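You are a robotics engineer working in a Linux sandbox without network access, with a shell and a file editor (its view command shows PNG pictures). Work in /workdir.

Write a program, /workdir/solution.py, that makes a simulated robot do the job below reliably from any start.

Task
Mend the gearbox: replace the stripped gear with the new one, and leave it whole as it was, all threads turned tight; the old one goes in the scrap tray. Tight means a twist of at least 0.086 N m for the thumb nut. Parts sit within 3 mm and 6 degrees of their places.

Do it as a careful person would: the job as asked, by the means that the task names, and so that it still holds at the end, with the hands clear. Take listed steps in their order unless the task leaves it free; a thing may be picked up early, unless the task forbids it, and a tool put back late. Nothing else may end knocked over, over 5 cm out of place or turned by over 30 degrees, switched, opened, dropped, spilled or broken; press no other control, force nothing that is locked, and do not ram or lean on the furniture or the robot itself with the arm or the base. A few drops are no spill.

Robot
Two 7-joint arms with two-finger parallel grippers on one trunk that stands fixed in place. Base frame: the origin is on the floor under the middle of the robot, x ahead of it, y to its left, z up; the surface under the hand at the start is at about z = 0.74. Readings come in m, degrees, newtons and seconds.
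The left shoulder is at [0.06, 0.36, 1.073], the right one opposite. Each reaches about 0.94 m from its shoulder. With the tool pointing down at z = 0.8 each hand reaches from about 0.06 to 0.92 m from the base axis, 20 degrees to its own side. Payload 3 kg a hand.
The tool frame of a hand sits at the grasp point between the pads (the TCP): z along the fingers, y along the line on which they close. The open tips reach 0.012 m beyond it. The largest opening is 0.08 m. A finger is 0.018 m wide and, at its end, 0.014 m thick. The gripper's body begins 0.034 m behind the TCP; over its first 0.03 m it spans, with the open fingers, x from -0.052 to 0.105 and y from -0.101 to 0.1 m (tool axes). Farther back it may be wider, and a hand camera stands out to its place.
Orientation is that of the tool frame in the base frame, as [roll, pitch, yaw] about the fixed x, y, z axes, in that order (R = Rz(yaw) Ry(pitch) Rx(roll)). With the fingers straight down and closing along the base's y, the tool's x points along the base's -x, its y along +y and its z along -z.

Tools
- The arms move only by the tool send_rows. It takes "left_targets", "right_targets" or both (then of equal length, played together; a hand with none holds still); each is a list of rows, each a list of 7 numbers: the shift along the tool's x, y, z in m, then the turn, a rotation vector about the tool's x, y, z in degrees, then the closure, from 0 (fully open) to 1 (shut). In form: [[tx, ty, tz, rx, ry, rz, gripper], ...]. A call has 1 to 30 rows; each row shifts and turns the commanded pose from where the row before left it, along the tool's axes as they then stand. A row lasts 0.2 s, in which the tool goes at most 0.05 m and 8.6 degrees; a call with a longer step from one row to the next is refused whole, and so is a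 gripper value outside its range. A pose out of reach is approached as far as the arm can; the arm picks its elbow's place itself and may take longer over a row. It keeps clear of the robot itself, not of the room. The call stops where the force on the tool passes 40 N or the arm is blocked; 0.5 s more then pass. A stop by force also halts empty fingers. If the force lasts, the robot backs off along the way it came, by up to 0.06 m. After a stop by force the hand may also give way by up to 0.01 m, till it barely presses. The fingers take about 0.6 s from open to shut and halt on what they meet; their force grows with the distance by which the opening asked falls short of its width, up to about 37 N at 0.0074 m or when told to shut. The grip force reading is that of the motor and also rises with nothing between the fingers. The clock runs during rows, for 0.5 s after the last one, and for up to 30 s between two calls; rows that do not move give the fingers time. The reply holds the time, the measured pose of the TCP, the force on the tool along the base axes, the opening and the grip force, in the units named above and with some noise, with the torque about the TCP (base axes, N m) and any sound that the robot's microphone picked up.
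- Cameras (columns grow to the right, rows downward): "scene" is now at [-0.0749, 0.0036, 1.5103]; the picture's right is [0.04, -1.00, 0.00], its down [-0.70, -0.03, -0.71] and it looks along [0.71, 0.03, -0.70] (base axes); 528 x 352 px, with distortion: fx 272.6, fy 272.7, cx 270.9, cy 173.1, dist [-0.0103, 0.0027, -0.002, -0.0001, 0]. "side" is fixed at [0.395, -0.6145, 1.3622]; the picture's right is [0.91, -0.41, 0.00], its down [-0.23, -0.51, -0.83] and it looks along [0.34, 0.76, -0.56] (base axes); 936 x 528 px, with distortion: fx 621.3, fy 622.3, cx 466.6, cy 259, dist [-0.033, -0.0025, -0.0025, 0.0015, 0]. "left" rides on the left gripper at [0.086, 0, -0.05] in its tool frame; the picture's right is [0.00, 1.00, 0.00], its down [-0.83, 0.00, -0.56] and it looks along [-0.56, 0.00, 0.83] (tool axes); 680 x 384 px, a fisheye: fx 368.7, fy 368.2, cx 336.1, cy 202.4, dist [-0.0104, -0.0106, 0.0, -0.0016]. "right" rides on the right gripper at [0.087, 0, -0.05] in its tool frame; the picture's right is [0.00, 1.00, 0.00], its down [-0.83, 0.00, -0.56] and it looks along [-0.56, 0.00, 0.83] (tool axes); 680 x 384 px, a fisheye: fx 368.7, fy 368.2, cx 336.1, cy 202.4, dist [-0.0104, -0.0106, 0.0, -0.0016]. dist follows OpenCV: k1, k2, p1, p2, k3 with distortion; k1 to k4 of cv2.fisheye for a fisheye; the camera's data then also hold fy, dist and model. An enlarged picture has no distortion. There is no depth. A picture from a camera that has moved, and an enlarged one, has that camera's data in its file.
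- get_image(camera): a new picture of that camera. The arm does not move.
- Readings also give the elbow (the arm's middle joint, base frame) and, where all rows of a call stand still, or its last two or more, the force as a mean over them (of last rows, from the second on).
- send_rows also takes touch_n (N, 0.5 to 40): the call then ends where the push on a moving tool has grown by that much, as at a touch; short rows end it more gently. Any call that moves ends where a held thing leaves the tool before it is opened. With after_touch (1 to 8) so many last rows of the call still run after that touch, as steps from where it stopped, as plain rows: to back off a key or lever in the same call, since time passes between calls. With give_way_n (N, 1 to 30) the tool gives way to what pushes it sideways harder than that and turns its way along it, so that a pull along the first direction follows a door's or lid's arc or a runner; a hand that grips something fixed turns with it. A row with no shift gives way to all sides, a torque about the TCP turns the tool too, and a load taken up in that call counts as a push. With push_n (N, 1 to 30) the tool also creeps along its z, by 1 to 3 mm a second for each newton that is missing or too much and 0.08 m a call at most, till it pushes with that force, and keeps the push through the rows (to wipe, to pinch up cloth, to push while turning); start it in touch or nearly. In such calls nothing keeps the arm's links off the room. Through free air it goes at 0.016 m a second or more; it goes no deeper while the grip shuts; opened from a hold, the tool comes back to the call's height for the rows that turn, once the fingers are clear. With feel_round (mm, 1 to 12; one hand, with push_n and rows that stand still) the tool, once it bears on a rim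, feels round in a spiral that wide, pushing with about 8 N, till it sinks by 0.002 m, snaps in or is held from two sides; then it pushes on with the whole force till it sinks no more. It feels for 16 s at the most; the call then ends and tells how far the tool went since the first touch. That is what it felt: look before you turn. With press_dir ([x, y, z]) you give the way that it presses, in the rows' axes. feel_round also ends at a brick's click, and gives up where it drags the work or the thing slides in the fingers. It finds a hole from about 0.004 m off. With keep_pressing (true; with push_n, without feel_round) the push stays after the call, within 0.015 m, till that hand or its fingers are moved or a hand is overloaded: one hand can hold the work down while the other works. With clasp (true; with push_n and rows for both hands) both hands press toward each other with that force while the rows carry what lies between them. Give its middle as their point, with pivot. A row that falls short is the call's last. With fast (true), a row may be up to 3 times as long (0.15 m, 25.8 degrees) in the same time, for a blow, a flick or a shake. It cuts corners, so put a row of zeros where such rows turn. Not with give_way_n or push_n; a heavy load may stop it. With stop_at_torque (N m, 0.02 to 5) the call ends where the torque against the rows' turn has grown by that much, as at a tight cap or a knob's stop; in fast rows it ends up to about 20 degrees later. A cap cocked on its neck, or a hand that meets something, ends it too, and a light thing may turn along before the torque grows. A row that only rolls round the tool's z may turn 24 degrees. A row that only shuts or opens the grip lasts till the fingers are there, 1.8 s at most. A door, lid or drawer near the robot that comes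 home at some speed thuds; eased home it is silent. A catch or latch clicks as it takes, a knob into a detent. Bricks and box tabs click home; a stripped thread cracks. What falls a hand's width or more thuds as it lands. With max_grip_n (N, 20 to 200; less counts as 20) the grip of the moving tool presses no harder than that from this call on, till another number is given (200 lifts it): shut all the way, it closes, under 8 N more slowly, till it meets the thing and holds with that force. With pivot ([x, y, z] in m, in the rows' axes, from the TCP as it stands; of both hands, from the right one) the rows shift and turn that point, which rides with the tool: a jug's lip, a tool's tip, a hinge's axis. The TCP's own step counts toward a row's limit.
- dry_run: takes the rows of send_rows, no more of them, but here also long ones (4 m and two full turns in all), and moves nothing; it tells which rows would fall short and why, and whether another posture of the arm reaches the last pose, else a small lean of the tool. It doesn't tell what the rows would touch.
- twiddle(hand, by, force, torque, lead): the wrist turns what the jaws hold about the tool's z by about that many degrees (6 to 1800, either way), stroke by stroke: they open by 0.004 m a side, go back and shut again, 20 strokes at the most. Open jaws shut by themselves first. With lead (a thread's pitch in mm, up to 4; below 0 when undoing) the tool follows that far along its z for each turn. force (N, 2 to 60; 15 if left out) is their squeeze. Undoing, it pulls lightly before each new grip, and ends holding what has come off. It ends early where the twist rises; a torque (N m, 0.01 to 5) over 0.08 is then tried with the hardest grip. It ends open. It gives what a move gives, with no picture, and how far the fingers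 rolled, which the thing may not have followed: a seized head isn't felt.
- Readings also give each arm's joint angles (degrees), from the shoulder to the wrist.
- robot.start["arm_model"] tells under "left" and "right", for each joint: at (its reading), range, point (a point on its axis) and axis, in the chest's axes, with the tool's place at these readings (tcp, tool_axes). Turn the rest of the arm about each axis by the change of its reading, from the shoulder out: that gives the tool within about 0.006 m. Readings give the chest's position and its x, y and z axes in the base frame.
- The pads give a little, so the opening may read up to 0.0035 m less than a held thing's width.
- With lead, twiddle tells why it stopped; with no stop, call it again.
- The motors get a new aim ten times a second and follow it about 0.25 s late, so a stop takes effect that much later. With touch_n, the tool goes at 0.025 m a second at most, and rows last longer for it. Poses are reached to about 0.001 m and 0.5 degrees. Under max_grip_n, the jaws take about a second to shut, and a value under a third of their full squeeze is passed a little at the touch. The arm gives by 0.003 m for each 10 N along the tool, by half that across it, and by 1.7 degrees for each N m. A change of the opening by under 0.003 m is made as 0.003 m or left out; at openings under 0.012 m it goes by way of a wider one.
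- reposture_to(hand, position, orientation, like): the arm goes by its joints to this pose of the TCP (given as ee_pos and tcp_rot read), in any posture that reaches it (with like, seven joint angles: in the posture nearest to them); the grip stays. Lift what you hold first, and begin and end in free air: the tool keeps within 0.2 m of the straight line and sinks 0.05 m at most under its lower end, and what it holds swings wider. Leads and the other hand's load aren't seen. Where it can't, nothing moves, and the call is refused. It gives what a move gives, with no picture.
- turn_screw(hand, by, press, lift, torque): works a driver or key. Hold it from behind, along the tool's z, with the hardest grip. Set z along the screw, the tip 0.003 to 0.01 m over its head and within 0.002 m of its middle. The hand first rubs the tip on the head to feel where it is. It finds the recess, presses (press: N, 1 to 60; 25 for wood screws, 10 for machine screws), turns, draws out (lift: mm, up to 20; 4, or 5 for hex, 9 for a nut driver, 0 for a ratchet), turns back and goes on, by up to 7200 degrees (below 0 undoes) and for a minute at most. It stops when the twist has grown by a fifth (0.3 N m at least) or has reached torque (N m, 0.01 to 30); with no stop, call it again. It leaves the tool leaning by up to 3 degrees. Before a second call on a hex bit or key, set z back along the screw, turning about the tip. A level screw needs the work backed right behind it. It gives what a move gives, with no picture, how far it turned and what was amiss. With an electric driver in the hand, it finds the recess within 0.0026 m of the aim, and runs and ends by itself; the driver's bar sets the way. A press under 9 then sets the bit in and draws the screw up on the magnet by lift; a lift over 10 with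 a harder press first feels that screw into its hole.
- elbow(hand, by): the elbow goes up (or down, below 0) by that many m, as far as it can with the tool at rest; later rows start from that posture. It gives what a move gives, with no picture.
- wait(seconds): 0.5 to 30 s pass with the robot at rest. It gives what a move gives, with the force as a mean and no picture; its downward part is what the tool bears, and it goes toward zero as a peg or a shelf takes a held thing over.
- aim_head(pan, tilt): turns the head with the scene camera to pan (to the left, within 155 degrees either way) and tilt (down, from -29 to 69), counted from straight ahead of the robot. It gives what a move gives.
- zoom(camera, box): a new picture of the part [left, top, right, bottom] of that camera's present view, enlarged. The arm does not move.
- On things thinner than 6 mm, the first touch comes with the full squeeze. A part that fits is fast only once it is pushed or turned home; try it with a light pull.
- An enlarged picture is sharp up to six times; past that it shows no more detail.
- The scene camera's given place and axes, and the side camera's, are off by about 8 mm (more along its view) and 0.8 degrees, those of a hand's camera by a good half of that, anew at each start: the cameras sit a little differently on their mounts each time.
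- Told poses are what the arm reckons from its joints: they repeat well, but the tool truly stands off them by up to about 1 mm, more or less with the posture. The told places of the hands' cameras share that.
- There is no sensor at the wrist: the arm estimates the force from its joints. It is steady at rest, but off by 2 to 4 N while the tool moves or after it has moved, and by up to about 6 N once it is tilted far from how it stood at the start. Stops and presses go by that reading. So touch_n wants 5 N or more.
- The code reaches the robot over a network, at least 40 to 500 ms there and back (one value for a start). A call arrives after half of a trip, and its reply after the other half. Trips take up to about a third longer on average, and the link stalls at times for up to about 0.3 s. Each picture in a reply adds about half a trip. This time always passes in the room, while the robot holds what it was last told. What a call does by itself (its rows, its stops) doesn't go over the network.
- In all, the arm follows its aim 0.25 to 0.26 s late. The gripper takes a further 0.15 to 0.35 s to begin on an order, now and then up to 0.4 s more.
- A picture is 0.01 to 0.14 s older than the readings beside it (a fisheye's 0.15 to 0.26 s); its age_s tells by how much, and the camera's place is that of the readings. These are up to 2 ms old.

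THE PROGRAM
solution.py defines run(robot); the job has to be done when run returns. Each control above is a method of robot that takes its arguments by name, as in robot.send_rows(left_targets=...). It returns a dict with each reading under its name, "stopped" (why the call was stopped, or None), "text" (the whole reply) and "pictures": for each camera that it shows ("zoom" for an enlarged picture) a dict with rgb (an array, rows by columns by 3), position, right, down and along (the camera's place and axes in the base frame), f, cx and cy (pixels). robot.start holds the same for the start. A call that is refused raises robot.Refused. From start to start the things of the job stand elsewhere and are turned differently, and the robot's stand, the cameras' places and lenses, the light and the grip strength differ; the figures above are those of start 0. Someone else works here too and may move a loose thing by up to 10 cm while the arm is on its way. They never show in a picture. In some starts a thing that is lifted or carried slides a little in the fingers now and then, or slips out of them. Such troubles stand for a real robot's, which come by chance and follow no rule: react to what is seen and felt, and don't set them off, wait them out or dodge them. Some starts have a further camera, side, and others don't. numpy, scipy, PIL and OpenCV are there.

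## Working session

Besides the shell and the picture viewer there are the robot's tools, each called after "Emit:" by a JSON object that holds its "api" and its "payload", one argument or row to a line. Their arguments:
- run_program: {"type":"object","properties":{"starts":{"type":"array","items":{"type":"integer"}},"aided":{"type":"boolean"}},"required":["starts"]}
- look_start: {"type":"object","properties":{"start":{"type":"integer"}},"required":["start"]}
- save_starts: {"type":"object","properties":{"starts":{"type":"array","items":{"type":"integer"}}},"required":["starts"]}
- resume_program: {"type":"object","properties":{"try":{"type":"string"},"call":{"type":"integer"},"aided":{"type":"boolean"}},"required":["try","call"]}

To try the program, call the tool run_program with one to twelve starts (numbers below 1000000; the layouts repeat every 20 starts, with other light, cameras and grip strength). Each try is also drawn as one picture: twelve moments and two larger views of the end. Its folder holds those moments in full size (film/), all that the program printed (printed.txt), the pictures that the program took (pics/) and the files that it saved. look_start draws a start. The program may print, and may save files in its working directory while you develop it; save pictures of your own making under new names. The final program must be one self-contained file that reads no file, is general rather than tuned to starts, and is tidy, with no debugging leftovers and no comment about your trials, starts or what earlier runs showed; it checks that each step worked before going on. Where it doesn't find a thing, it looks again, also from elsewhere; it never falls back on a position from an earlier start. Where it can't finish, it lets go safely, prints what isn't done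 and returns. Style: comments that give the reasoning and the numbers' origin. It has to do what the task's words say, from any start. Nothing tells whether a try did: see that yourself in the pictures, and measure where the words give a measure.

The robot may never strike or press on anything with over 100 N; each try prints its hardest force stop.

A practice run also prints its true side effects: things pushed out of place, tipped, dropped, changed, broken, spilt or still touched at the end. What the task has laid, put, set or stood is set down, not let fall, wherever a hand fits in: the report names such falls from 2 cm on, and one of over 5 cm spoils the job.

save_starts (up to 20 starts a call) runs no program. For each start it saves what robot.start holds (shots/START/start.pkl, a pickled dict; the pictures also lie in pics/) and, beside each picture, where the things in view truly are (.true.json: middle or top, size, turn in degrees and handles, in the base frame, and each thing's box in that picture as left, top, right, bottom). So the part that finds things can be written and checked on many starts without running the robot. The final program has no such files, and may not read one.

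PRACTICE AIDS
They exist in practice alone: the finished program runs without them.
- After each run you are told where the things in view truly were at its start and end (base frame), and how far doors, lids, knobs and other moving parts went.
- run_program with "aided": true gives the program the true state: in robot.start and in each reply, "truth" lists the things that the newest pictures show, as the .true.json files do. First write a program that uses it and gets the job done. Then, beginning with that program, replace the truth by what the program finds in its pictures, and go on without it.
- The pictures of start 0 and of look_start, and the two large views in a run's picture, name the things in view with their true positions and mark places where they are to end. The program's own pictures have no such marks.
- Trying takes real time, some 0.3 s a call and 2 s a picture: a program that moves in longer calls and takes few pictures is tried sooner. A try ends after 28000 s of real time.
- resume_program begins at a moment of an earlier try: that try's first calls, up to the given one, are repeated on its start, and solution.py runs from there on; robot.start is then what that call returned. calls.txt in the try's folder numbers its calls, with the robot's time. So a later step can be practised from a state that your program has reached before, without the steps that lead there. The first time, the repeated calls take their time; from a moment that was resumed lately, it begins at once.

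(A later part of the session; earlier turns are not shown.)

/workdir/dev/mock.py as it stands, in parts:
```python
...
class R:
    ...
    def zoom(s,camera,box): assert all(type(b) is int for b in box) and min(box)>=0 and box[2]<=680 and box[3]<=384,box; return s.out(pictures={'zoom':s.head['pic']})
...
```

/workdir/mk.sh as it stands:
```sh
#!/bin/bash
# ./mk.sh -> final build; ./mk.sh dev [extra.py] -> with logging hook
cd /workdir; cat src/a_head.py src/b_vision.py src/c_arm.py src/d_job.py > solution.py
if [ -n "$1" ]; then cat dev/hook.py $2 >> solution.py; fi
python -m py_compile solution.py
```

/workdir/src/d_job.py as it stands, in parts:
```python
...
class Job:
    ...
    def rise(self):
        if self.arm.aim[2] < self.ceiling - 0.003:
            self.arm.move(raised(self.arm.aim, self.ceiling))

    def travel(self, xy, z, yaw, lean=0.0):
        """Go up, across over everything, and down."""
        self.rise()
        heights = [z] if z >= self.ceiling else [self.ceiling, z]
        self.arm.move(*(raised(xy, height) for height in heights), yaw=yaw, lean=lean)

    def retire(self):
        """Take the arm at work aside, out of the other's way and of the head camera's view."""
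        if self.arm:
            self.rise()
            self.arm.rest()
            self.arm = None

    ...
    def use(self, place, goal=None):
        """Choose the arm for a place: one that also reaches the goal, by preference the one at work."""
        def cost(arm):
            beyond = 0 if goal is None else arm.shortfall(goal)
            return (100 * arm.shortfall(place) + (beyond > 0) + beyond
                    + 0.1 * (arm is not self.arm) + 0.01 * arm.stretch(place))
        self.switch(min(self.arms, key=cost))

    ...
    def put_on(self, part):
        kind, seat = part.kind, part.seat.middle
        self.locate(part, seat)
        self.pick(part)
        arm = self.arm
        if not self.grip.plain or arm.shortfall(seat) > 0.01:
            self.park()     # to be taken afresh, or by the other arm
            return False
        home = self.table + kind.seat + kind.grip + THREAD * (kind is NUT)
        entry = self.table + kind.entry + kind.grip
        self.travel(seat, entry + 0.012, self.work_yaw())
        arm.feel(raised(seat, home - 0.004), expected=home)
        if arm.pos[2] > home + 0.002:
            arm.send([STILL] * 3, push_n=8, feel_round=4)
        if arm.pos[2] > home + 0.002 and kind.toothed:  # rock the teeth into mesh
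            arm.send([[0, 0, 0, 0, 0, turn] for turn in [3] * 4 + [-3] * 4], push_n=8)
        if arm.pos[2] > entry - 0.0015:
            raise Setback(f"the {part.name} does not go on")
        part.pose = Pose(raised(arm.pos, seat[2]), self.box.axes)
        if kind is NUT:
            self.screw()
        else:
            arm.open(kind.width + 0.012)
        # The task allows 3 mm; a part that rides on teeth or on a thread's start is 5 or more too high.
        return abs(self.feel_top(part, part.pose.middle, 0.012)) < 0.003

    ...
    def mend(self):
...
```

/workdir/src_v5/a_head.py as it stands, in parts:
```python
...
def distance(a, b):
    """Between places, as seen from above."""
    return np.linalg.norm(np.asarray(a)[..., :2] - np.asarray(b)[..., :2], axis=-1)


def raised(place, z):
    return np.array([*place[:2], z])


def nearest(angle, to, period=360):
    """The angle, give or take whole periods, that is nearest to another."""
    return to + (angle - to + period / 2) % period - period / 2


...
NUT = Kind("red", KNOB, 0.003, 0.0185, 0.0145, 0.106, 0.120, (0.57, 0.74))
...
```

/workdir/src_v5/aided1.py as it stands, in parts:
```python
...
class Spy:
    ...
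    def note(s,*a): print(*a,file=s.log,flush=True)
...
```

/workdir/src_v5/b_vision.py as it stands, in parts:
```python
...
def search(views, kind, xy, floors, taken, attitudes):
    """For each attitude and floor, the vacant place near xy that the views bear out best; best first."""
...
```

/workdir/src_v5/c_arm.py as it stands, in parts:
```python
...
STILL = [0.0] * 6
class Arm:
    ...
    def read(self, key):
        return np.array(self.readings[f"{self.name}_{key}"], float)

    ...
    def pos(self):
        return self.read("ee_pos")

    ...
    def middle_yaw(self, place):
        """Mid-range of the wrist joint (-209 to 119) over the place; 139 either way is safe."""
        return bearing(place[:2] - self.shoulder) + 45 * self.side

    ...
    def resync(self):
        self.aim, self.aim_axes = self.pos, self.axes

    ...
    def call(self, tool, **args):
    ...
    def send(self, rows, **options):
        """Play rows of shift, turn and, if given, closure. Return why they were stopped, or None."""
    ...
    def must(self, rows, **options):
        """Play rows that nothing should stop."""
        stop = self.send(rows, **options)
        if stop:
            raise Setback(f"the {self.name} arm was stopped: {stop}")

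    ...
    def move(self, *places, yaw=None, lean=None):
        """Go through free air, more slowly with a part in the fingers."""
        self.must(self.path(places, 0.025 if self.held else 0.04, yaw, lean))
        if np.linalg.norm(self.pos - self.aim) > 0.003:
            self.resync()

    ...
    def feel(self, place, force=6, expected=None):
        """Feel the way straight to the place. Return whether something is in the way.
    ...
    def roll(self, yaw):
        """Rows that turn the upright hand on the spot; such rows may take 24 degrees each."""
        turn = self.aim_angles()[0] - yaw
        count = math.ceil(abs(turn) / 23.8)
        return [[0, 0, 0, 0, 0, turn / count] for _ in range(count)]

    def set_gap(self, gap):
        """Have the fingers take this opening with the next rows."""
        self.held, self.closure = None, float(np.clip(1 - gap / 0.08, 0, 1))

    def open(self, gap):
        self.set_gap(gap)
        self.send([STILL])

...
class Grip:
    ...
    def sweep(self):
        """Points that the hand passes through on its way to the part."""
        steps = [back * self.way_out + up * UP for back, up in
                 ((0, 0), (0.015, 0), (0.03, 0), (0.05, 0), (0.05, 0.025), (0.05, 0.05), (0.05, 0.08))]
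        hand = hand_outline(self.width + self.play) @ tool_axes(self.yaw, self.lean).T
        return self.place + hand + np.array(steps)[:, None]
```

Emit:
{"api": "resume_program", "payload": {
  "try": "043_start326",
  "call": 284,
  "aided": true
}}

```text
start 326: the program ran to its end; ended at 631 s after 1 calls; force stops 0; side effects: none; picture: runs/044_start326/film.png
truly, at the start (base frame, m): new gear middle [0.672, 0.094, 0.754], turned 15.0 degrees; gearbox cover middle [0.592, 0.004, 0.829], turned -90.0 degrees; thumb nut middle [0.592, 0.057, 0.852], turned -90.0 degrees; thumb nut middle [0.592, -0.049, 0.852], turned -90.0 degrees; scrap tray top [0.646, -0.195, 0.744], turned 64.0 degrees; inner ring middle [0.58, -0.306, 0.753], turned -90.0 degrees; rear rim half middle [0.58, -0.399, 0.773], turned -90.0 degrees; scrap tray middle [0.646, -0.195, 0.751], turned -116.0 degrees; crawler tyre middle [0.71, -0.351, 0.76], turned -90.0 degrees; model jerry can middle [0.559, 0.494, 0.772], turned -90.0 degrees; spot lamp middle [0.492, 0.49, 0.765], turned -90.0 degrees; spot lamp middle [0.492, 0.54, 0.765], turned -90.0 degrees; cooler lid middle [0.637, 0.515, 0.755], turned -90.0 degrees; model jerry can middle [0.559, 0.562, 0.772], turned -90.0 degrees; front rim half middle [0.71, -0.491, 0.75], turned -90.0 degrees; model fire extinguisher middle [0.719, 0.525, 0.772], turned -90.0 degrees
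truly, at the end (base frame, m): new gear middle [0.592, 0.013, 0.819], turned 24.0 degrees; gearbox cover middle [0.592, 0.004, 0.829], turned -90.0 degrees; thumb nut middle [0.644, 0.051, 0.746], turned -123.0 degrees; thumb nut middle [0.441, 0.064, 0.746], turned 45.0 degrees; stripped gear middle [0.645, -0.193, 0.758], turned -90.0 degrees; scrap tray top [0.646, -0.195, 0.744], turned 64.0 degrees; scrap tray middle [0.646, -0.195, 0.751], turned -116.0 degrees; gearbox leaflet middle [0.901, 0.042, 0.873], turned -87.0 degrees; spot lamp middle [0.492, 0.59, 0.765], turned -90.0 degrees; inner ring middle [0.58, -0.306, 0.753], turned -90.0 degrees; spot lamp middle [0.492, 0.54, 0.765], turned -90.0 degrees; spot lamp middle [0.492, 0.49, 0.765], turned -90.0 degrees; model jerry can middle [0.559, 0.63, 0.772], turned -90.0 degrees; model jerry can middle [0.559, 0.562, 0.772], turned -90.0 degrees; model jerry can middle [0.559, 0.494, 0.772], turned -90.0 degrees; crawler tyre middle [0.71, -0.351, 0.76], turned -90.0 degrees
time_s: 631.1
left_ee_pos: [0.3, 0.6498, 1.0802]
left_tcp_rot: [-179.9, 0.1, -180.0]
left_contact_force: [0.4, -1.4, -1.2]
left_opening: 0.08
left_grasp_force: 0.0
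left_joint angles: [-20.6, -34.8, -27.0, 147.2, -16.4, 65.5, -36.4]
right_ee_pos: [0.5929, 0.0564, 0.8633]
right_tcp_rot: [179.6, 0.7, 131.2]
right_contact_force: [12.8, -9.0, 1.1]
right_opening: 0.0046
right_grasp_force: 20.7
right_joint angles: [42.4, 36.5, -4.8, 97.9, 3.0, 45.3, 85.2]
right joints allow a turn about the tool's z of: [60.0, -330.0]
thumb nut [0.644, 0.051, 0.746] 180
thumb nut [0.441, 0.064, 0.746] 0
```

```bash
cd /workdir && cat > dev/peek.py <<'EOF'
def run(robot):
    s = robot.start
    print("\n".join(l for l in s.get("text", "").split("\n") if not l.startswith(("chest", "head", "left_", "right_elb", "right joints")))[:1500])
    r = robot.get_image(camera="right")
    for t in r.get("truth", []):
        if "nut" in t["name"]:
            print(t["name"], t.get("centre"), t.get("tilt"))
    robot.zoom(camera="right", box=[280, 100, 400, 220])
EOF
cp dev/peek.py solution.py
```

```text
(no output)
```

Emit:
{"api": "resume_program", "payload": {
  "try": "043_start326",
  "call": 279,
  "aided": true
}}

```text
start 326: the program ran to its end; ended at 609 s after 2 calls; force stops 0; side effects: gb nut1 is still touched; picture: runs/045_start326/film.png
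truly, at the start (base frame, m): new gear middle [0.672, 0.094, 0.754], turned 15.0 degrees; gearbox cover middle [0.592, 0.004, 0.829], turned -90.0 degrees; thumb nut middle [0.592, 0.057, 0.852], turned -90.0 degrees; thumb nut middle [0.592, -0.049, 0.852], turned -90.0 degrees; scrap tray top [0.646, -0.195, 0.744], turned 64.0 degrees; inner ring middle [0.58, -0.306, 0.753], turned -90.0 degrees; rear rim half middle [0.58, -0.399, 0.773], turned -90.0 degrees; scrap tray middle [0.646, -0.195, 0.751], turned -116.0 degrees; crawler tyre middle [0.71, -0.351, 0.76], turned -90.0 degrees; model jerry can middle [0.559, 0.494, 0.772], turned -90.0 degrees; spot lamp middle [0.492, 0.49, 0.765], turned -90.0 degrees; spot lamp middle [0.492, 0.54, 0.765], turned -90.0 degrees; cooler lid middle [0.637, 0.515, 0.755], turned -90.0 degrees; model jerry can middle [0.559, 0.562, 0.772], turned -90.0 degrees; front rim half middle [0.71, -0.491, 0.75], turned -90.0 degrees; model fire extinguisher middle [0.719, 0.525, 0.772], turned -90.0 degrees
truly, at the end (base frame, m): new gear middle [0.592, 0.013, 0.819], turned 24.0 degrees; gearbox cover middle [0.592, 0.004, 0.829], turned -89.0 degrees; thumb nut middle [0.591, 0.063, 0.864], turned 44.0 degrees; thumb nut middle [0.441, 0.064, 0.746], turned 45.0 degrees; stripped gear middle [0.645, -0.193, 0.758], turned -90.0 degrees; scrap tray top [0.646, -0.195, 0.744], turned 64.0 degrees; scrap tray middle [0.646, -0.195, 0.751], turned -116.0 degrees; gearbox leaflet middle [0.901, 0.042, 0.873], turned -87.0 degrees; spot lamp middle [0.492, 0.59, 0.765], turned -90.0 degrees; spot lamp middle [0.492, 0.54, 0.765], turned -90.0 degrees; inner ring middle [0.58, -0.306, 0.753], turned -90.0 degrees; spot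 lamp middle [0.492, 0.49, 0.765], turned -90.0 degrees; model jerry can middle [0.559, 0.63, 0.772], turned -90.0 degrees; model jerry can middle [0.559, 0.562, 0.772], turned -90.0 degrees; model jerry can middle [0.559, 0.494, 0.772], turned -90.0 degrees; crawler tyre middle [0.71, -0.351, 0.76], turned -90.0 degrees
time_s: 608.8
right_ee_pos: [0.5906, 0.0592, 0.8732]
right_tcp_rot: [179.8, -0.8, -88.2]
right_contact_force: [-0.6, 1.1, 1.4]
right_ft_torque: [0.07, -0.07, 0.17]
right_opening: 0.0179
right_grasp_force: 24.2
right_joint angles: [19.1, 38.4, 22.4, 96.2, -18.7, 49.8, -42.3]
stopped in row 4 (right hand): the force on the tool changed by as much as was asked; the commanded pose now lies on the row's line, as far along as the tool got
thumb nut [0.591, 0.063, 0.864] 19
thumb nut [0.441, 0.064, 0.746] 0
```

Emit:
{"api": "resume_program", "payload": {
  "try": "043_start326",
  "call": 280,
  "aided": true
}}

```text
start 326: the program ran to its end; ended at 619 s after 2 calls; force stops 0; side effects: gb nut1 is still touched; picture: runs/046_start326/film.png
truly, at the start (base frame, m): new gear middle [0.672, 0.094, 0.754], turned 15.0 degrees; gearbox cover middle [0.592, 0.004, 0.829], turned -90.0 degrees; thumb nut middle [0.592, 0.057, 0.852], turned -90.0 degrees; thumb nut middle [0.592, -0.049, 0.852], turned -90.0 degrees; scrap tray top [0.646, -0.195, 0.744], turned 64.0 degrees; inner ring middle [0.58, -0.306, 0.753], turned -90.0 degrees; rear rim half middle [0.58, -0.399, 0.773], turned -90.0 degrees; scrap tray middle [0.646, -0.195, 0.751], turned -116.0 degrees; crawler tyre middle [0.71, -0.351, 0.76], turned -90.0 degrees; model jerry can middle [0.559, 0.494, 0.772], turned -90.0 degrees; spot lamp middle [0.492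, 0.49, 0.765], turned -90.0 degrees; spot lamp middle [0.492, 0.54, 0.765], turned -90.0 degrees; cooler lid middle [0.637, 0.515, 0.755], turned -90.0 degrees; model jerry can middle [0.559, 0.562, 0.772], turned -90.0 degrees; front rim half middle [0.71, -0.491, 0.75], turned -90.0 degrees; model fire extinguisher middle [0.719, 0.525, 0.772], turned -90.0 degrees
truly, at the end (base frame, m): gearbox cover middle [0.592, 0.004, 0.829], turned -89.0 degrees; thumb nut middle [0.585, 0.067, 0.851], turned 44.0 degrees; thumb nut middle [0.441, 0.064, 0.746], turned 45.0 degrees; stripped gear middle [0.645, -0.193, 0.758], turned -90.0 degrees; scrap tray top [0.646, -0.195, 0.744], turned 64.0 degrees; scrap tray middle [0.646, -0.195, 0.751], turned -116.0 degrees; gearbox leaflet middle [0.901, 0.042, 0.873], turned -87.0 degrees; spot lamp middle [0.492, 0.59, 0.765], turned -90.0 degrees; spot lamp middle [0.492, 0.54, 0.765], turned -90.0 degrees; inner ring middle [0.58, -0.306, 0.753], turned -90.0 degrees; spot lamp middle [0.492, 0.49, 0.765], turned -90.0 degrees; model jerry can middle [0.559, 0.63, 0.772], turned -90.0 degrees; model jerry can middle [0.559, 0.562, 0.772], turned -90.0 degrees; model jerry can middle [0.559, 0.494, 0.772], turned -90.0 degrees; crawler tyre middle [0.71, -0.351, 0.76], turned -90.0 degrees
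time_s: 619.1
right_ee_pos: [0.5854, 0.0634, 0.8602]
right_tcp_rot: [179.8, -0.6, -87.8]
right_contact_force: [-0.8, 0.5, 2.9]
right_mean force: [-0.56, 2.5, 7.62]
right_ft_torque: [-0.03, -0.08, 0.37]
right_opening: 0.0179
right_grasp_force: 24.1
right_joint angles: [19.7, 39.3, 22.2, 96.7, -19.3, 48.2, -41.8]
the right tool went since the first touch: [-0.0056, 0.0043, -0.0124]
stopped in row 3 (right hand): it sank and bears again, or is held from two sides; the commanded pose is now the measured one
thumb nut [0.585, 0.067, 0.851] 27
thumb nut [0.441, 0.064, 0.746] 0
```

```bash
cd /workdir && cat > dev/t25.py <<'EOF'
import glob,re,numpy as np
for f in sorted(glob.glob('runs/0[123]*_start*/log.txt')):
    L=open(f).read().split('\n'); step=''
    for i,l in enumerate(L):
        if l.startswith('STEP'): step=' '.join(l.split()[2:4])
        if 'feel_round' in l:
            P=lambda s:np.array([float(x) for x in re.search(r' t [\d.]+ \[([^\]]*)\]',s).group(1).split(',')])
            j=i-1
            while 'touch_n' in L[j]: j-=1
            try: a,b,c=P(L[j]),P(L[i-1]),P(l)
            except Exception: continue
            out=next((x for x in L[i+1:] if x.startswith(('FELT','EVENT setback','STEP'))),'')
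            print(f[5:-8],step[:10].ljust(10),'touch z %.0f'%(b[2]*1000),'end',((c-a)[:2]*1000).round(1),'z %.1f'%(c[2]*1000),'|',out.replace('EVENT setback in put_on the','!')[:38])
EOF
python dev/t25.py | tail -50
```

```text
026_start83 thumb nut  touch z 873 end [-0.1 -1.5] z 865.7 | FELT thumb nut -0.2
026_start86 spacer t   touch z 854 end [ 0.7 -0.9] z 844.8 | FELT spacer 0.1
026_start95 new gear   touch z 863 end [-1.  -0.6] z 834.9 | FELT new gear -0.3
026_start95 output gea touch z 862 end [-1.3 -0.1] z 836.3 | FELT output gear -0.2
026_start95 spacer t   touch z 854 end [-0.8  0.9] z 845.6 | FELT spacer -0.3
026_start95 thumb nut  touch z 872 end [-1.5  0.9] z 865.0 | FELT thumb nut -0.2
026_start95 thumb nut  touch z 872 end [-0.6 -0.9] z 864.6 | FELT thumb nut -0.1
026_start97 cover t    touch z 854 end [ 1. -1.] z 838.3 | FELT cover -0.1
026_start98 thumb nut  touch z 873 end [0.9 1. ] z 865.9 | FELT thumb nut 0.1
026_start99 spacer t   touch z 854 end [-1.1  0. ] z 845.6 | FELT spacer 0.0
027_start104 new gear   touch z 862 end [-1.3  0.4] z 833.8 | FELT new gear 0.0
027_start104 output gea touch z 862 end [-1.4  0.1] z 836.9 | FELT output gear 0.2
027_start104 spacer t   touch z 854 end [-1.   0.7] z 845.6 | FELT spacer 0.1
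027_start104 thumb nut  touch z 873 end [-1.5  0.4] z 865.2 | FELT thumb nut 0.2
027_start104 thumb nut  touch z 872 end [-1.   0.9] z 865.0 | FELT thumb nut 0.2
027_start105 thumb nut  touch z 872 end [-0.7 -0.1] z 865.3 | FELT thumb nut -0.1
027_start106 thumb nut  touch z 873 end [ 2.1 -3. ] z 864.3 | FELT thumb nut -0.3
027_start88 output gea touch z 862 end [-0.7 -0.8] z 836.5 | FELT output gear -0.4
027_start89 new gear   touch z 862 end [-0.3  0.4] z 833.6 | FELT new gear -0.3
027_start90 output gea touch z 862 end [-1.2  0.2] z 836.1 | FELT output gear 0.0
027_start91 spacer t   touch z 854 end [-1.1 -0.2] z 845.6 | FELT spacer 0.2
027_start92 cover t    touch z 841 end [-0.6  1. ] z 837.8 | FELT cover -0.2
027_start93 thumb nut  touch z 871 end [-0.9 -0.1] z 863.8 | FELT thumb nut -0.1
033_start1000 cover t    touch z 841 end [-0.1  1.8] z 839.6 | FELT cover -0.2
033_start1017 spacer t   touch z 853 end [-1.   0.7] z 845.0 | FELT spacer 0.0
033_start1035 new gear   touch z 841 end [2.4 0.7] z 840.7 | FELT new gear -0.3
033_start1039 new gear   touch z 863 end [-0.6  0.3] z 834.8 | FELT new gear 0.2
033_start1039 spacer t   touch z 855 end [-1.8 -1. ] z 846.3 | FELT spacer -0.2
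033_start1039 thumb nut  touch z 872 end [-1.1 -0.6] z 865.4 | FELT thumb nut 0.0
033_start1039 thumb nut  touch z 872 end [-0.8 -0.4] z 865.6 | FELT thumb nut -0.1
033_start1065 new gear   touch z 863 end [ 2.4 -0.9] z 834.1 | FELT new gear -0.1
033_start1094 new gear   touch z 862 end [-1.5 -0.6] z 833.9 | FELT new gear 0.1
033_start1094 output gea touch z 842 end [-1.4 -0.8] z 842.1 | FELT output gear 0.2
033_start1094 spacer t   touch z 855 end [-0.8  0.1] z 845.7 | FELT spacer 0.1
033_start1094 cover t    touch z 842 end [-0.8  1.6] z 840.1 | FELT cover 0.4
033_start1094 thumb nut  touch z 871 end [-1.5  0.2] z 863.6 | FELT thumb nut 0.2
033_start1094 thumb nut  touch z 872 end [-1.3 -0.1] z 865.4 | FELT thumb nut 0.2
035_start208 thumb nut  touch z 870 end [-0.7  1. ] z 863.6 | FELT thumb nut 0.3
035_start208 thumb nut  touch z 870 end [-1.  -0.7] z 863.5 | FELT thumb nut 0.5
039_start1082 spacer t   touch z 856 end [-1.9  0.4] z 847.1 | FELT spacer -0.2
039_start208 new gear   touch z 862 end [-1.5  1.1] z 832.7 | FELT new gear -0.0
039_start208 thumb nut  touch z 870 end [-1.2  0.5] z 863.3 | FELT thumb nut -0.1
039_start248 new gear   touch z 863 end [-0.7 -0.1] z 834.2 | FELT new gear -0.0
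039_start248 thumb nut  touch z 873 end [-0.2  0.1] z 865.6 | FELT thumb nut 0.0
039_start63 new gear   touch z 863 end [-2.5 -0.7] z 834.1 | FELT new gear -0.0
039_start63 output gea touch z 863 end [-1.3 -0.1] z 837.2 | FELT output gear 0.0
039_start63 spacer t   touch z 855 end [-0.7  0.7] z 846.5 | FELT spacer -0.1
039_start63 thumb nut  touch z 873 end [-1.2 -0.3] z 864.5 | FELT thumb nut -0.1
039_start82 output gea touch z 843 end [ 0.3 -0.1] z 842.4 | FELT output gear -0.1
039_start96 new gear   touch z 863 end [-1.2 -0.7] z 834.2 | FELT new gear -0.3
```

```bash
cd /workdir && python dev/t25.py > /tmp/fr.txt; wc -l /tmp/fr.txt; python - <<'EOF'
import re,numpy as np
for l in open('/tmp/fr.txt'):
    v=np.array([float(x) for x in re.search(r'end \[([^\]]*)\]',l).group(1).split()])
    if np.hypot(*v)>2.9 or 'FELT' not in l: print(l.rstrip())
EOF
```

```text
118 /tmp/fr.txt
017_start19 output gea touch z 849 end [-0.4 -4.7] z 834.7 | FELT output gear -9.5
019_start20 cover t    touch z 854 end [-1.4  3.1] z 838.0 | FELT cover 0.4
020_start47 output gea touch z 865 end [2.4 2.5] z 838.2 | FELT output gear -0.1
027_start106 thumb nut  touch z 873 end [ 2.1 -3. ] z 864.3 | FELT thumb nut -0.3
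```

```bash
cd /workdir && python - <<'EOF'
def sub(f,a,b):
    s=open(f).read(); assert s.count(a)==1,(f,a,s.count(a)); open(f,'w').write(s.replace(a,b))
sub('src/d_job.py','''        if arm.pos[2] > entry - 0.0015:
''','''        # Beyond the 4 mm that were felt round, it has sunk beside the shaft, and would fall off.
        if arm.pos[2] > entry - 0.0015 or distance(arm.pos, seat) > 0.0045:
''')
EOF
./mk.sh && cat > dev/tight.py <<'EOF'


def run(robot):
    job = Job(robot); arm = job.arm = job.arms[1]
    for y in (0.107, 0.001):
        xy = np.array([0.592, y]); z = 0.74 + NUT.seat + NUT.grip
        arm.set_gap(0.032); job.travel(xy, z + 0.025, arm.middle_yaw(xy)); arm.feel(raised(xy, z))
        arm.send([[*STILL, 1]], max_grip_n=200); arm.send([STILL] * 4)
        t0 = arm.read("ft_torque")[2]; out = []
        for _ in range(12):
            arm.send([[0, 0, 0, 0, 0, -0.4], STILL, STILL, STILL]); out.append(round(arm.read("ft_torque")[2] - t0, 2))
        print(y, "twist while undoing 0.4 deg a step", [float(v) for v in out])
        arm.open(0.032); job.rise()
EOF
cat dev/tight.py >> solution.py
```

```text
(no output)
```

Emit:
{"api": "resume_program", "payload": {
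  "try": "043_start325",
  "call": 417
}}

```text
start 325: the program ran to its end; ended at 1247 s after 36 calls; force stops 0; side effects: none; picture: runs/047_start325/film.png
truly, at the start (base frame, m): new gear middle [0.666, 0.059, 0.754], turned 112.0 degrees; gearbox cover middle [0.592, 0.054, 0.829], turned -90.0 degrees; thumb nut middle [0.592, 0.107, 0.852], turned -90.0 degrees; thumb nut middle [0.592, 0.001, 0.852], turned -90.0 degrees; scrap tray top [0.621, -0.103, 0.744], turned 19.0 degrees; gearbox leaflet middle [0.821, 0.143, 0.873], turned -93.0 degrees; inner ring middle [0.58, -0.256, 0.753], turned -90.0 degrees; rear rim half middle [0.58, -0.349, 0.773], turned -90.0 degrees; model jerry can middle [0.559, 0.544, 0.772], turned -90.0 degrees; scrap tray middle [0.621, -0.103, 0.751], turned -161.0 degrees; spot lamp middle [0.492, 0.54, 0.765], turned -90.0 degrees; crawler tyre middle [0.71, -0.301, 0.76], turned -90.0 degrees; cooler lid middle [0.637, 0.565, 0.755], turned -90.0 degrees
truly, at the end (base frame, m): new gear middle [0.592, 0.063, 0.819], turned 2.0 degrees; gearbox cover middle [0.593, 0.055, 0.829], turned -90.0 degrees; thumb nut middle [0.592, 0.107, 0.852], turned -113.0 degrees; thumb nut middle [0.592, 0.001, 0.852], turned -29.0 degrees; stripped gear middle [0.622, -0.105, 0.758], turned -90.0 degrees; scrap tray top [0.621, -0.103, 0.744], turned 19.0 degrees; scrap tray middle [0.621, -0.103, 0.751], turned -161.0 degrees; gearbox leaflet middle [0.821, 0.143, 0.873], turned -93.0 degrees; inner ring middle [0.58, -0.256, 0.753], turned -90.0 degrees; crawler tyre middle [0.71, -0.301, 0.76], turned -90.0 degrees; rear rim half middle [0.58, -0.349, 0.773], turned -90.0 degrees
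0.107 twist while undoing 0.4 deg a step [0.01, 0.0, 0.01, 0.01, 0.02, 0.04, -0.02, 0.01, 0.01, 0.02, 0.02, 0.05]
0.001 twist while undoing 0.4 deg a step [-0.1, -0.02, -0.01, 0.0, 0.0, -0.01, 0.06, -0.04, -0.11, -0.08, -0.04, -0.06]
```

```bash
cd /workdir; ls runs | head -40 | tr '\n' ' '
```

```text
002_start0 003_start0 004_start0 005_start0 006_start0 007_start0 008_start0 009_start0 010_start0 011_start1 011_start13 011_start5 011_start9 012_start0 013_start0 013_start1 013_start11 013_start13 013_start4 013_start5 013_start8 013_start9 014_start0 014_start1 014_start11 014_start13 014_start15 014_start18 014_start2 014_start3 014_start4 014_start5 014_start6 014_start9 015_start0 015_start5 016_start0 016_start5 017_start1 017_start10 
```

```bash
cd /workdir && ./mk.sh && cat > dev/tight.py <<'EOF'


def run(robot):
    job = Job(robot); arm = job.arm = job.arms[1]
    def yaw(y):
        T = [t for t in robot.get_image(camera="left")["truth"] if t["name"] == "thumb nut" and abs(t["centre"][1] - y) < 0.01]
        return T and T[0]["yaw"]
    for y in (0.107, 0.001):
        xy = np.array([0.592, y]); z = 0.74 + NUT.seat + NUT.grip
        arm.set_gap(0.028); job.travel(xy, z + 0.025, arm.middle_yaw(xy)); arm.feel(raised(xy, z))
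        out = [("end state", yaw(y))]
        for by, torque in ((90, 0.086), (-70, None), (180, 0.05), (180, 0.086), (180, 0.086), (180, 0.12), (180, 0.16), (180, 0.16)):
            arm.must(arm.roll(arm.middle_yaw(xy)) + [STILL]); arm.move(raised(xy, z))
            r = arm.call("twiddle", hand=arm.name, by=by, force=15 if torque else 40, lead=0.8 if by > 0 else -0.8, **({"torque": torque} if torque else {}))
            arm.resync(); arm.open(0.028)
            out.append((torque or "undo", r["fingers rolled"], yaw(y)))
        print(y, out)
        arm.open(0.032); job.rise()
EOF
cat dev/tight.py >> solution.py
```

```text
(no output)
```

Emit:
{"api": "resume_program", "payload": {
  "try": "043_start325",
  "call": 417,
  "aided": true
}}

```text
start 325: the program ran to its end; ended at 1484 s after 90 calls; force stops 0; side effects: none; picture: runs/048_start325/film.png
truly, at the start (base frame, m): new gear middle [0.666, 0.059, 0.754], turned 112.0 degrees; gearbox cover middle [0.592, 0.054, 0.829], turned -90.0 degrees; thumb nut middle [0.592, 0.107, 0.852], turned -90.0 degrees; thumb nut middle [0.592, 0.001, 0.852], turned -90.0 degrees; scrap tray top [0.621, -0.103, 0.744], turned 19.0 degrees; gearbox leaflet middle [0.821, 0.143, 0.873], turned -93.0 degrees; inner ring middle [0.58, -0.256, 0.753], turned -90.0 degrees; rear rim half middle [0.58, -0.349, 0.773], turned -90.0 degrees; model jerry can middle [0.559, 0.544, 0.772], turned -90.0 degrees; scrap tray middle [0.621, -0.103, 0.751], turned -161.0 degrees; spot lamp middle [0.492, 0.54, 0.765], turned -90.0 degrees; crawler tyre middle [0.71, -0.301, 0.76], turned -90.0 degrees; cooler lid middle [0.637, 0.565, 0.755], turned -90.0 degrees
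truly, at the end (base frame, m): gearbox cover middle [0.593, 0.055, 0.829], turned -90.0 degrees; thumb nut middle [0.592, 0.107, 0.852], turned -122.0 degrees; thumb nut middle [0.592, 0.001, 0.852], turned -38.0 degrees; stripped gear middle [0.622, -0.105, 0.758], turned -90.0 degrees; scrap tray top [0.621, -0.103, 0.744], turned 19.0 degrees; scrap tray middle [0.621, -0.103, 0.751], turned -161.0 degrees; gearbox leaflet middle [0.821, 0.143, 0.873], turned -93.0 degrees; inner ring middle [0.58, -0.256, 0.753], turned -90.0 degrees; crawler tyre middle [0.71, -0.301, 0.76], turned -90.0 degrees; rear rim half middle [0.58, -0.349, 0.773], turned -90.0 degrees
0.107 [('end state', -123.0), (0.086, 1.0, -124.0), ('undo', -70.0, -48.0), (0.05, 39.0, -91.0), (0.086, 2.0, -102.0), (0.086, 2.0, -118.0), (0.12, 2.0, -118.0), (0.16, 2.0, -120.0), (0.16, 2.0, -122.0)]
0.001 [('end state', -34.0), (0.086, 1.0, -36.0), ('undo', -70.0, 34.0), (0.05, 22.0, 0.0), (0.086, 12.0, -12.0), (0.086, 2.0, -9.0), (0.12, 22.0, -18.0), (0.16, 41.0, -31.0), (0.16, 2.0, -38.0)]
```

```bash
cd /workdir && ./mk.sh && cat > dev/tight.py <<'EOF'


def run(robot):
    job = Job(robot); arm = job.arm = job.arms[1]
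    def yaw(y):
        T = [t for t in robot.get_image(camera="left")["truth"] if t["name"] == "thumb nut" and abs(t["centre"][1] - y) < 0.01]
        return T and T[0]["yaw"]
    def twist(n=20):
        v = []
        for _ in range(n):
            arm.call("wait", seconds=0.5); v.append(arm.read("ft_torque")[2])
        return np.mean(v), np.std(v)
    for y in (0.107, 0.001):
        xy = np.array([0.592, y]); z = 0.74 + NUT.seat + NUT.grip
        arm.set_gap(0.028); job.travel(xy, z + 0.025, arm.middle_yaw(xy)); arm.feel(raised(xy, z))
        arm.send([[0, 0, 0, 0, 0, 1]] * 5)
        a = yaw(y); free = twist()
        arm.send([[*STILL, 1]], max_grip_n=200); out = []
        for k in range(4):
            t = twist(12); out.append("%s deg: %.3f" % (yaw(y), t[0] - free[0]))
            arm.send([[0, 0, 0, 0, 0, 1]] * 4)
        t = twist(12); out.append("%s deg: %.3f" % (yaw(y), t[0] - free[0]))
        arm.open(0.028); after = twist()
        print(y, "end state", a, "noise %.3f" % free[1], out, "open again %.3f" % (after[0] - free[0]), yaw(y))
        job.rise()
EOF
cat dev/tight.py >> solution.py
```

```text
(no output)
```

Emit:
{"api": "resume_program", "payload": {
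  "try": "043_start325",
  "call": 417,
  "aided": true
}}

```text
start 325: the program ran to its end; ended at 1522 s after 234 calls; force stops 0; side effects: none; picture: runs/049_start325/film.png
truly, at the start (base frame, m): new gear middle [0.666, 0.059, 0.754], turned 112.0 degrees; gearbox cover middle [0.592, 0.054, 0.829], turned -90.0 degrees; thumb nut middle [0.592, 0.107, 0.852], turned -90.0 degrees; thumb nut middle [0.592, 0.001, 0.852], turned -90.0 degrees; scrap tray top [0.621, -0.103, 0.744], turned 19.0 degrees; gearbox leaflet middle [0.821, 0.143, 0.873], turned -93.0 degrees; inner ring middle [0.58, -0.256, 0.753], turned -90.0 degrees; rear rim half middle [0.58, -0.349, 0.773], turned -90.0 degrees; model jerry can middle [0.559, 0.544, 0.772], turned -90.0 degrees; scrap tray middle [0.621, -0.103, 0.751], turned -161.0 degrees; spot lamp middle [0.492, 0.54, 0.765], turned -90.0 degrees; crawler tyre middle [0.71, -0.301, 0.76], turned -90.0 degrees; cooler lid middle [0.637, 0.565, 0.755], turned -90.0 degrees
truly, at the end (base frame, m): gearbox cover middle [0.593, 0.055, 0.829], turned -90.0 degrees; thumb nut middle [0.592, 0.107, 0.852], turned -135.0 degrees; thumb nut middle [0.592, 0.001, 0.852], turned -53.0 degrees; stripped gear middle [0.622, -0.105, 0.758], turned -90.0 degrees; scrap tray top [0.621, -0.103, 0.744], turned 19.0 degrees; scrap tray middle [0.621, -0.103, 0.751], turned -161.0 degrees; gearbox leaflet middle [0.821, 0.143, 0.873], turned -93.0 degrees; inner ring middle [0.58, -0.256, 0.753], turned -90.0 degrees; crawler tyre middle [0.71, -0.301, 0.76], turned -90.0 degrees; rear rim half middle [0.58, -0.349, 0.773], turned -90.0 degrees
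0.107 end state -123.0 noise 0.007 ['-121.0 deg: -0.068', '-124.0 deg: 0.021', '-127.0 deg: -0.008', '-131.0 deg: -0.016', '-135.0 deg: -0.069'] open again -0.164 -135.0
0.001 end state -34.0 noise 0.007 ['-37.0 deg: 0.117', '-41.0 deg: 0.120', '-46.0 deg: 0.113', '-49.0 deg: 0.087', '-53.0 deg: 0.087'] open again -0.008 -53.0
```

```bash
cd /workdir && ./mk.sh && cat > dev/tight.py <<'EOF'


def run(robot):
    job = Job(robot); arm = job.arm = job.arms[1]
    def yaw(y):
        T = [t for t in robot.get_image(camera="left")["truth"] if t["name"] == "thumb nut" and abs(t["centre"][1] - y) < 0.01]
        return T and T[0]["yaw"]
    for y in (0.107, 0.001):
        xy = np.array([0.592, y]); z = 0.74 + NUT.seat + NUT.grip
        arm.set_gap(0.028); job.travel(xy, z + 0.025, arm.middle_yaw(xy)); arm.feel(raised(xy, z))
        a = yaw(y)
        arm.send([[*STILL, 1]], max_grip_n=200); arm.send([[0, 0, 0, 0, 0, -10]] * 8); out = []
        for k in range(26):
            arm.send([[0, 0, 0, 0, 0, 5]]); t = arm.read("ft_torque")[2]
            out.append("%+d:%.2f" % (nearest(a - yaw(y), 0), t))
        print(y, "deg past end state : twist", " ".join(out))
        arm.open(0.028); job.rise()
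EOF
cat dev/tight.py >> solution.py
```

```text
(no output)
```

Emit:
{"api": "resume_program", "payload": {
  "try": "043_start325",
  "call": 417,
  "aided": true
}}

```text
start 325: the program ran to its end; ended at 1303 s after 118 calls; force stops 0; side effects: none; picture: runs/050_start325/film.png
truly, at the start (base frame, m): new gear middle [0.666, 0.059, 0.754], turned 112.0 degrees; gearbox cover middle [0.592, 0.054, 0.829], turned -90.0 degrees; thumb nut middle [0.592, 0.107, 0.852], turned -90.0 degrees; thumb nut middle [0.592, 0.001, 0.852], turned -90.0 degrees; scrap tray top [0.621, -0.103, 0.744], turned 19.0 degrees; gearbox leaflet middle [0.821, 0.143, 0.873], turned -93.0 degrees; inner ring middle [0.58, -0.256, 0.753], turned -90.0 degrees; rear rim half middle [0.58, -0.349, 0.773], turned -90.0 degrees; model jerry can middle [0.559, 0.544, 0.772], turned -90.0 degrees; scrap tray middle [0.621, -0.103, 0.751], turned -161.0 degrees; spot lamp middle [0.492, 0.54, 0.765], turned -90.0 degrees; crawler tyre middle [0.71, -0.301, 0.76], turned -90.0 degrees; cooler lid middle [0.637, 0.565, 0.755], turned -90.0 degrees
truly, at the end (base frame, m): gearbox cover middle [0.593, 0.055, 0.829], turned -90.0 degrees; thumb nut middle [0.592, 0.107, 0.852], turned -154.0 degrees; thumb nut middle [0.592, 0.001, 0.852], turned -63.0 degrees; stripped gear middle [0.622, -0.105, 0.758], turned -90.0 degrees; scrap tray top [0.621, -0.103, 0.744], turned 19.0 degrees; scrap tray middle [0.621, -0.103, 0.751], turned -161.0 degrees; gearbox leaflet middle [0.821, 0.143, 0.873], turned -93.0 degrees; inner ring middle [0.58, -0.256, 0.753], turned -90.0 degrees; crawler tyre middle [0.71, -0.301, 0.76], turned -90.0 degrees; rear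 rim half middle [0.58, -0.349, 0.773], turned -90.0 degrees
0.107 deg past end state : twist -81:0.08 -76:0.03 -71:0.05 -66:0.06 -61:0.02 -56:0.09 -52:0.18 -47:0.20 -42:0.09 -37:0.13 -32:0.17 -27:0.13 -22:0.18 -17:0.15 -12:0.25 -7:0.24 -3:0.19 +2:0.15 +6:0.33 +11:0.34 +15:0.40 +20:0.52 +24:0.59 +28:0.52 +30:0.45 +30:0.46
0.001 deg past end state : twist -75:0.25 -70:0.27 -65:0.19 -60:0.14 -55:0.06 -50:0.15 -45:0.05 -40:0.10 -35:0.17 -30:0.17 -25:0.20 -20:0.19 -15:0.22 -10:0.26 -5:0.32 -1:0.24 +4:0.30 +8:0.27 +12:0.51 +17:0.44 +21:0.38 +25:0.48 +28:0.39 +28:0.46 +29:0.34 +29:0.33
```

```bash
cd /workdir
cat > dev/sweep.py <<'EOF'


def experiment(job):
    job.mend(); r = job.robot; r.cap = 1e9
    for nut in job.nuts:
        xy = nut.pose.middle; z = job.table + NUT.seat + NUT.grip
        job.use(xy); arm = job.arm
        def yaw():
            T = [t for t in r.get_image(camera=arm.name)["truth"] if t["name"] == "thumb nut" and distance(t["centre"], xy) < 0.01]
            return T[0]["yaw"] if T else np.nan
        arm.set_gap(0.028); job.travel(xy, z + 0.025, arm.middle_yaw(xy)); arm.feel(raised(xy, z))
        a = yaw()
        arm.send([[*STILL, 1]], max_grip_n=200); force = float(arm.read("grasp_force")); arm.send([[0, 0, 0, 0, 0, -10]] * 9)
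        b = nearest(a - yaw(), 0); out = []
        for k in range(44):
            arm.send([[0, 0, 0, 0, 0, 3]]); out.append(float(arm.read("ft_torque")[2]))
        r.note("SWEEP", [arm.name, force, b, nearest(a - yaw(), 0), out])
        arm.open(0.028); job.rise()
    job.retire()
EOF
./mk.sh dev && python dev/smoke.py | tail -1 && ./mk.sh dev dev/sweep.py && tail -5 solution.py
```

```text
415 log lines
        for k in range(44):
            arm.send([[0, 0, 0, 0, 0, 3]]); out.append(float(arm.read("ft_torque")[2]))
        r.note("SWEEP", [arm.name, force, b, nearest(a - yaw(), 0), out])
        arm.open(0.028); job.rise()
    job.retire()
```

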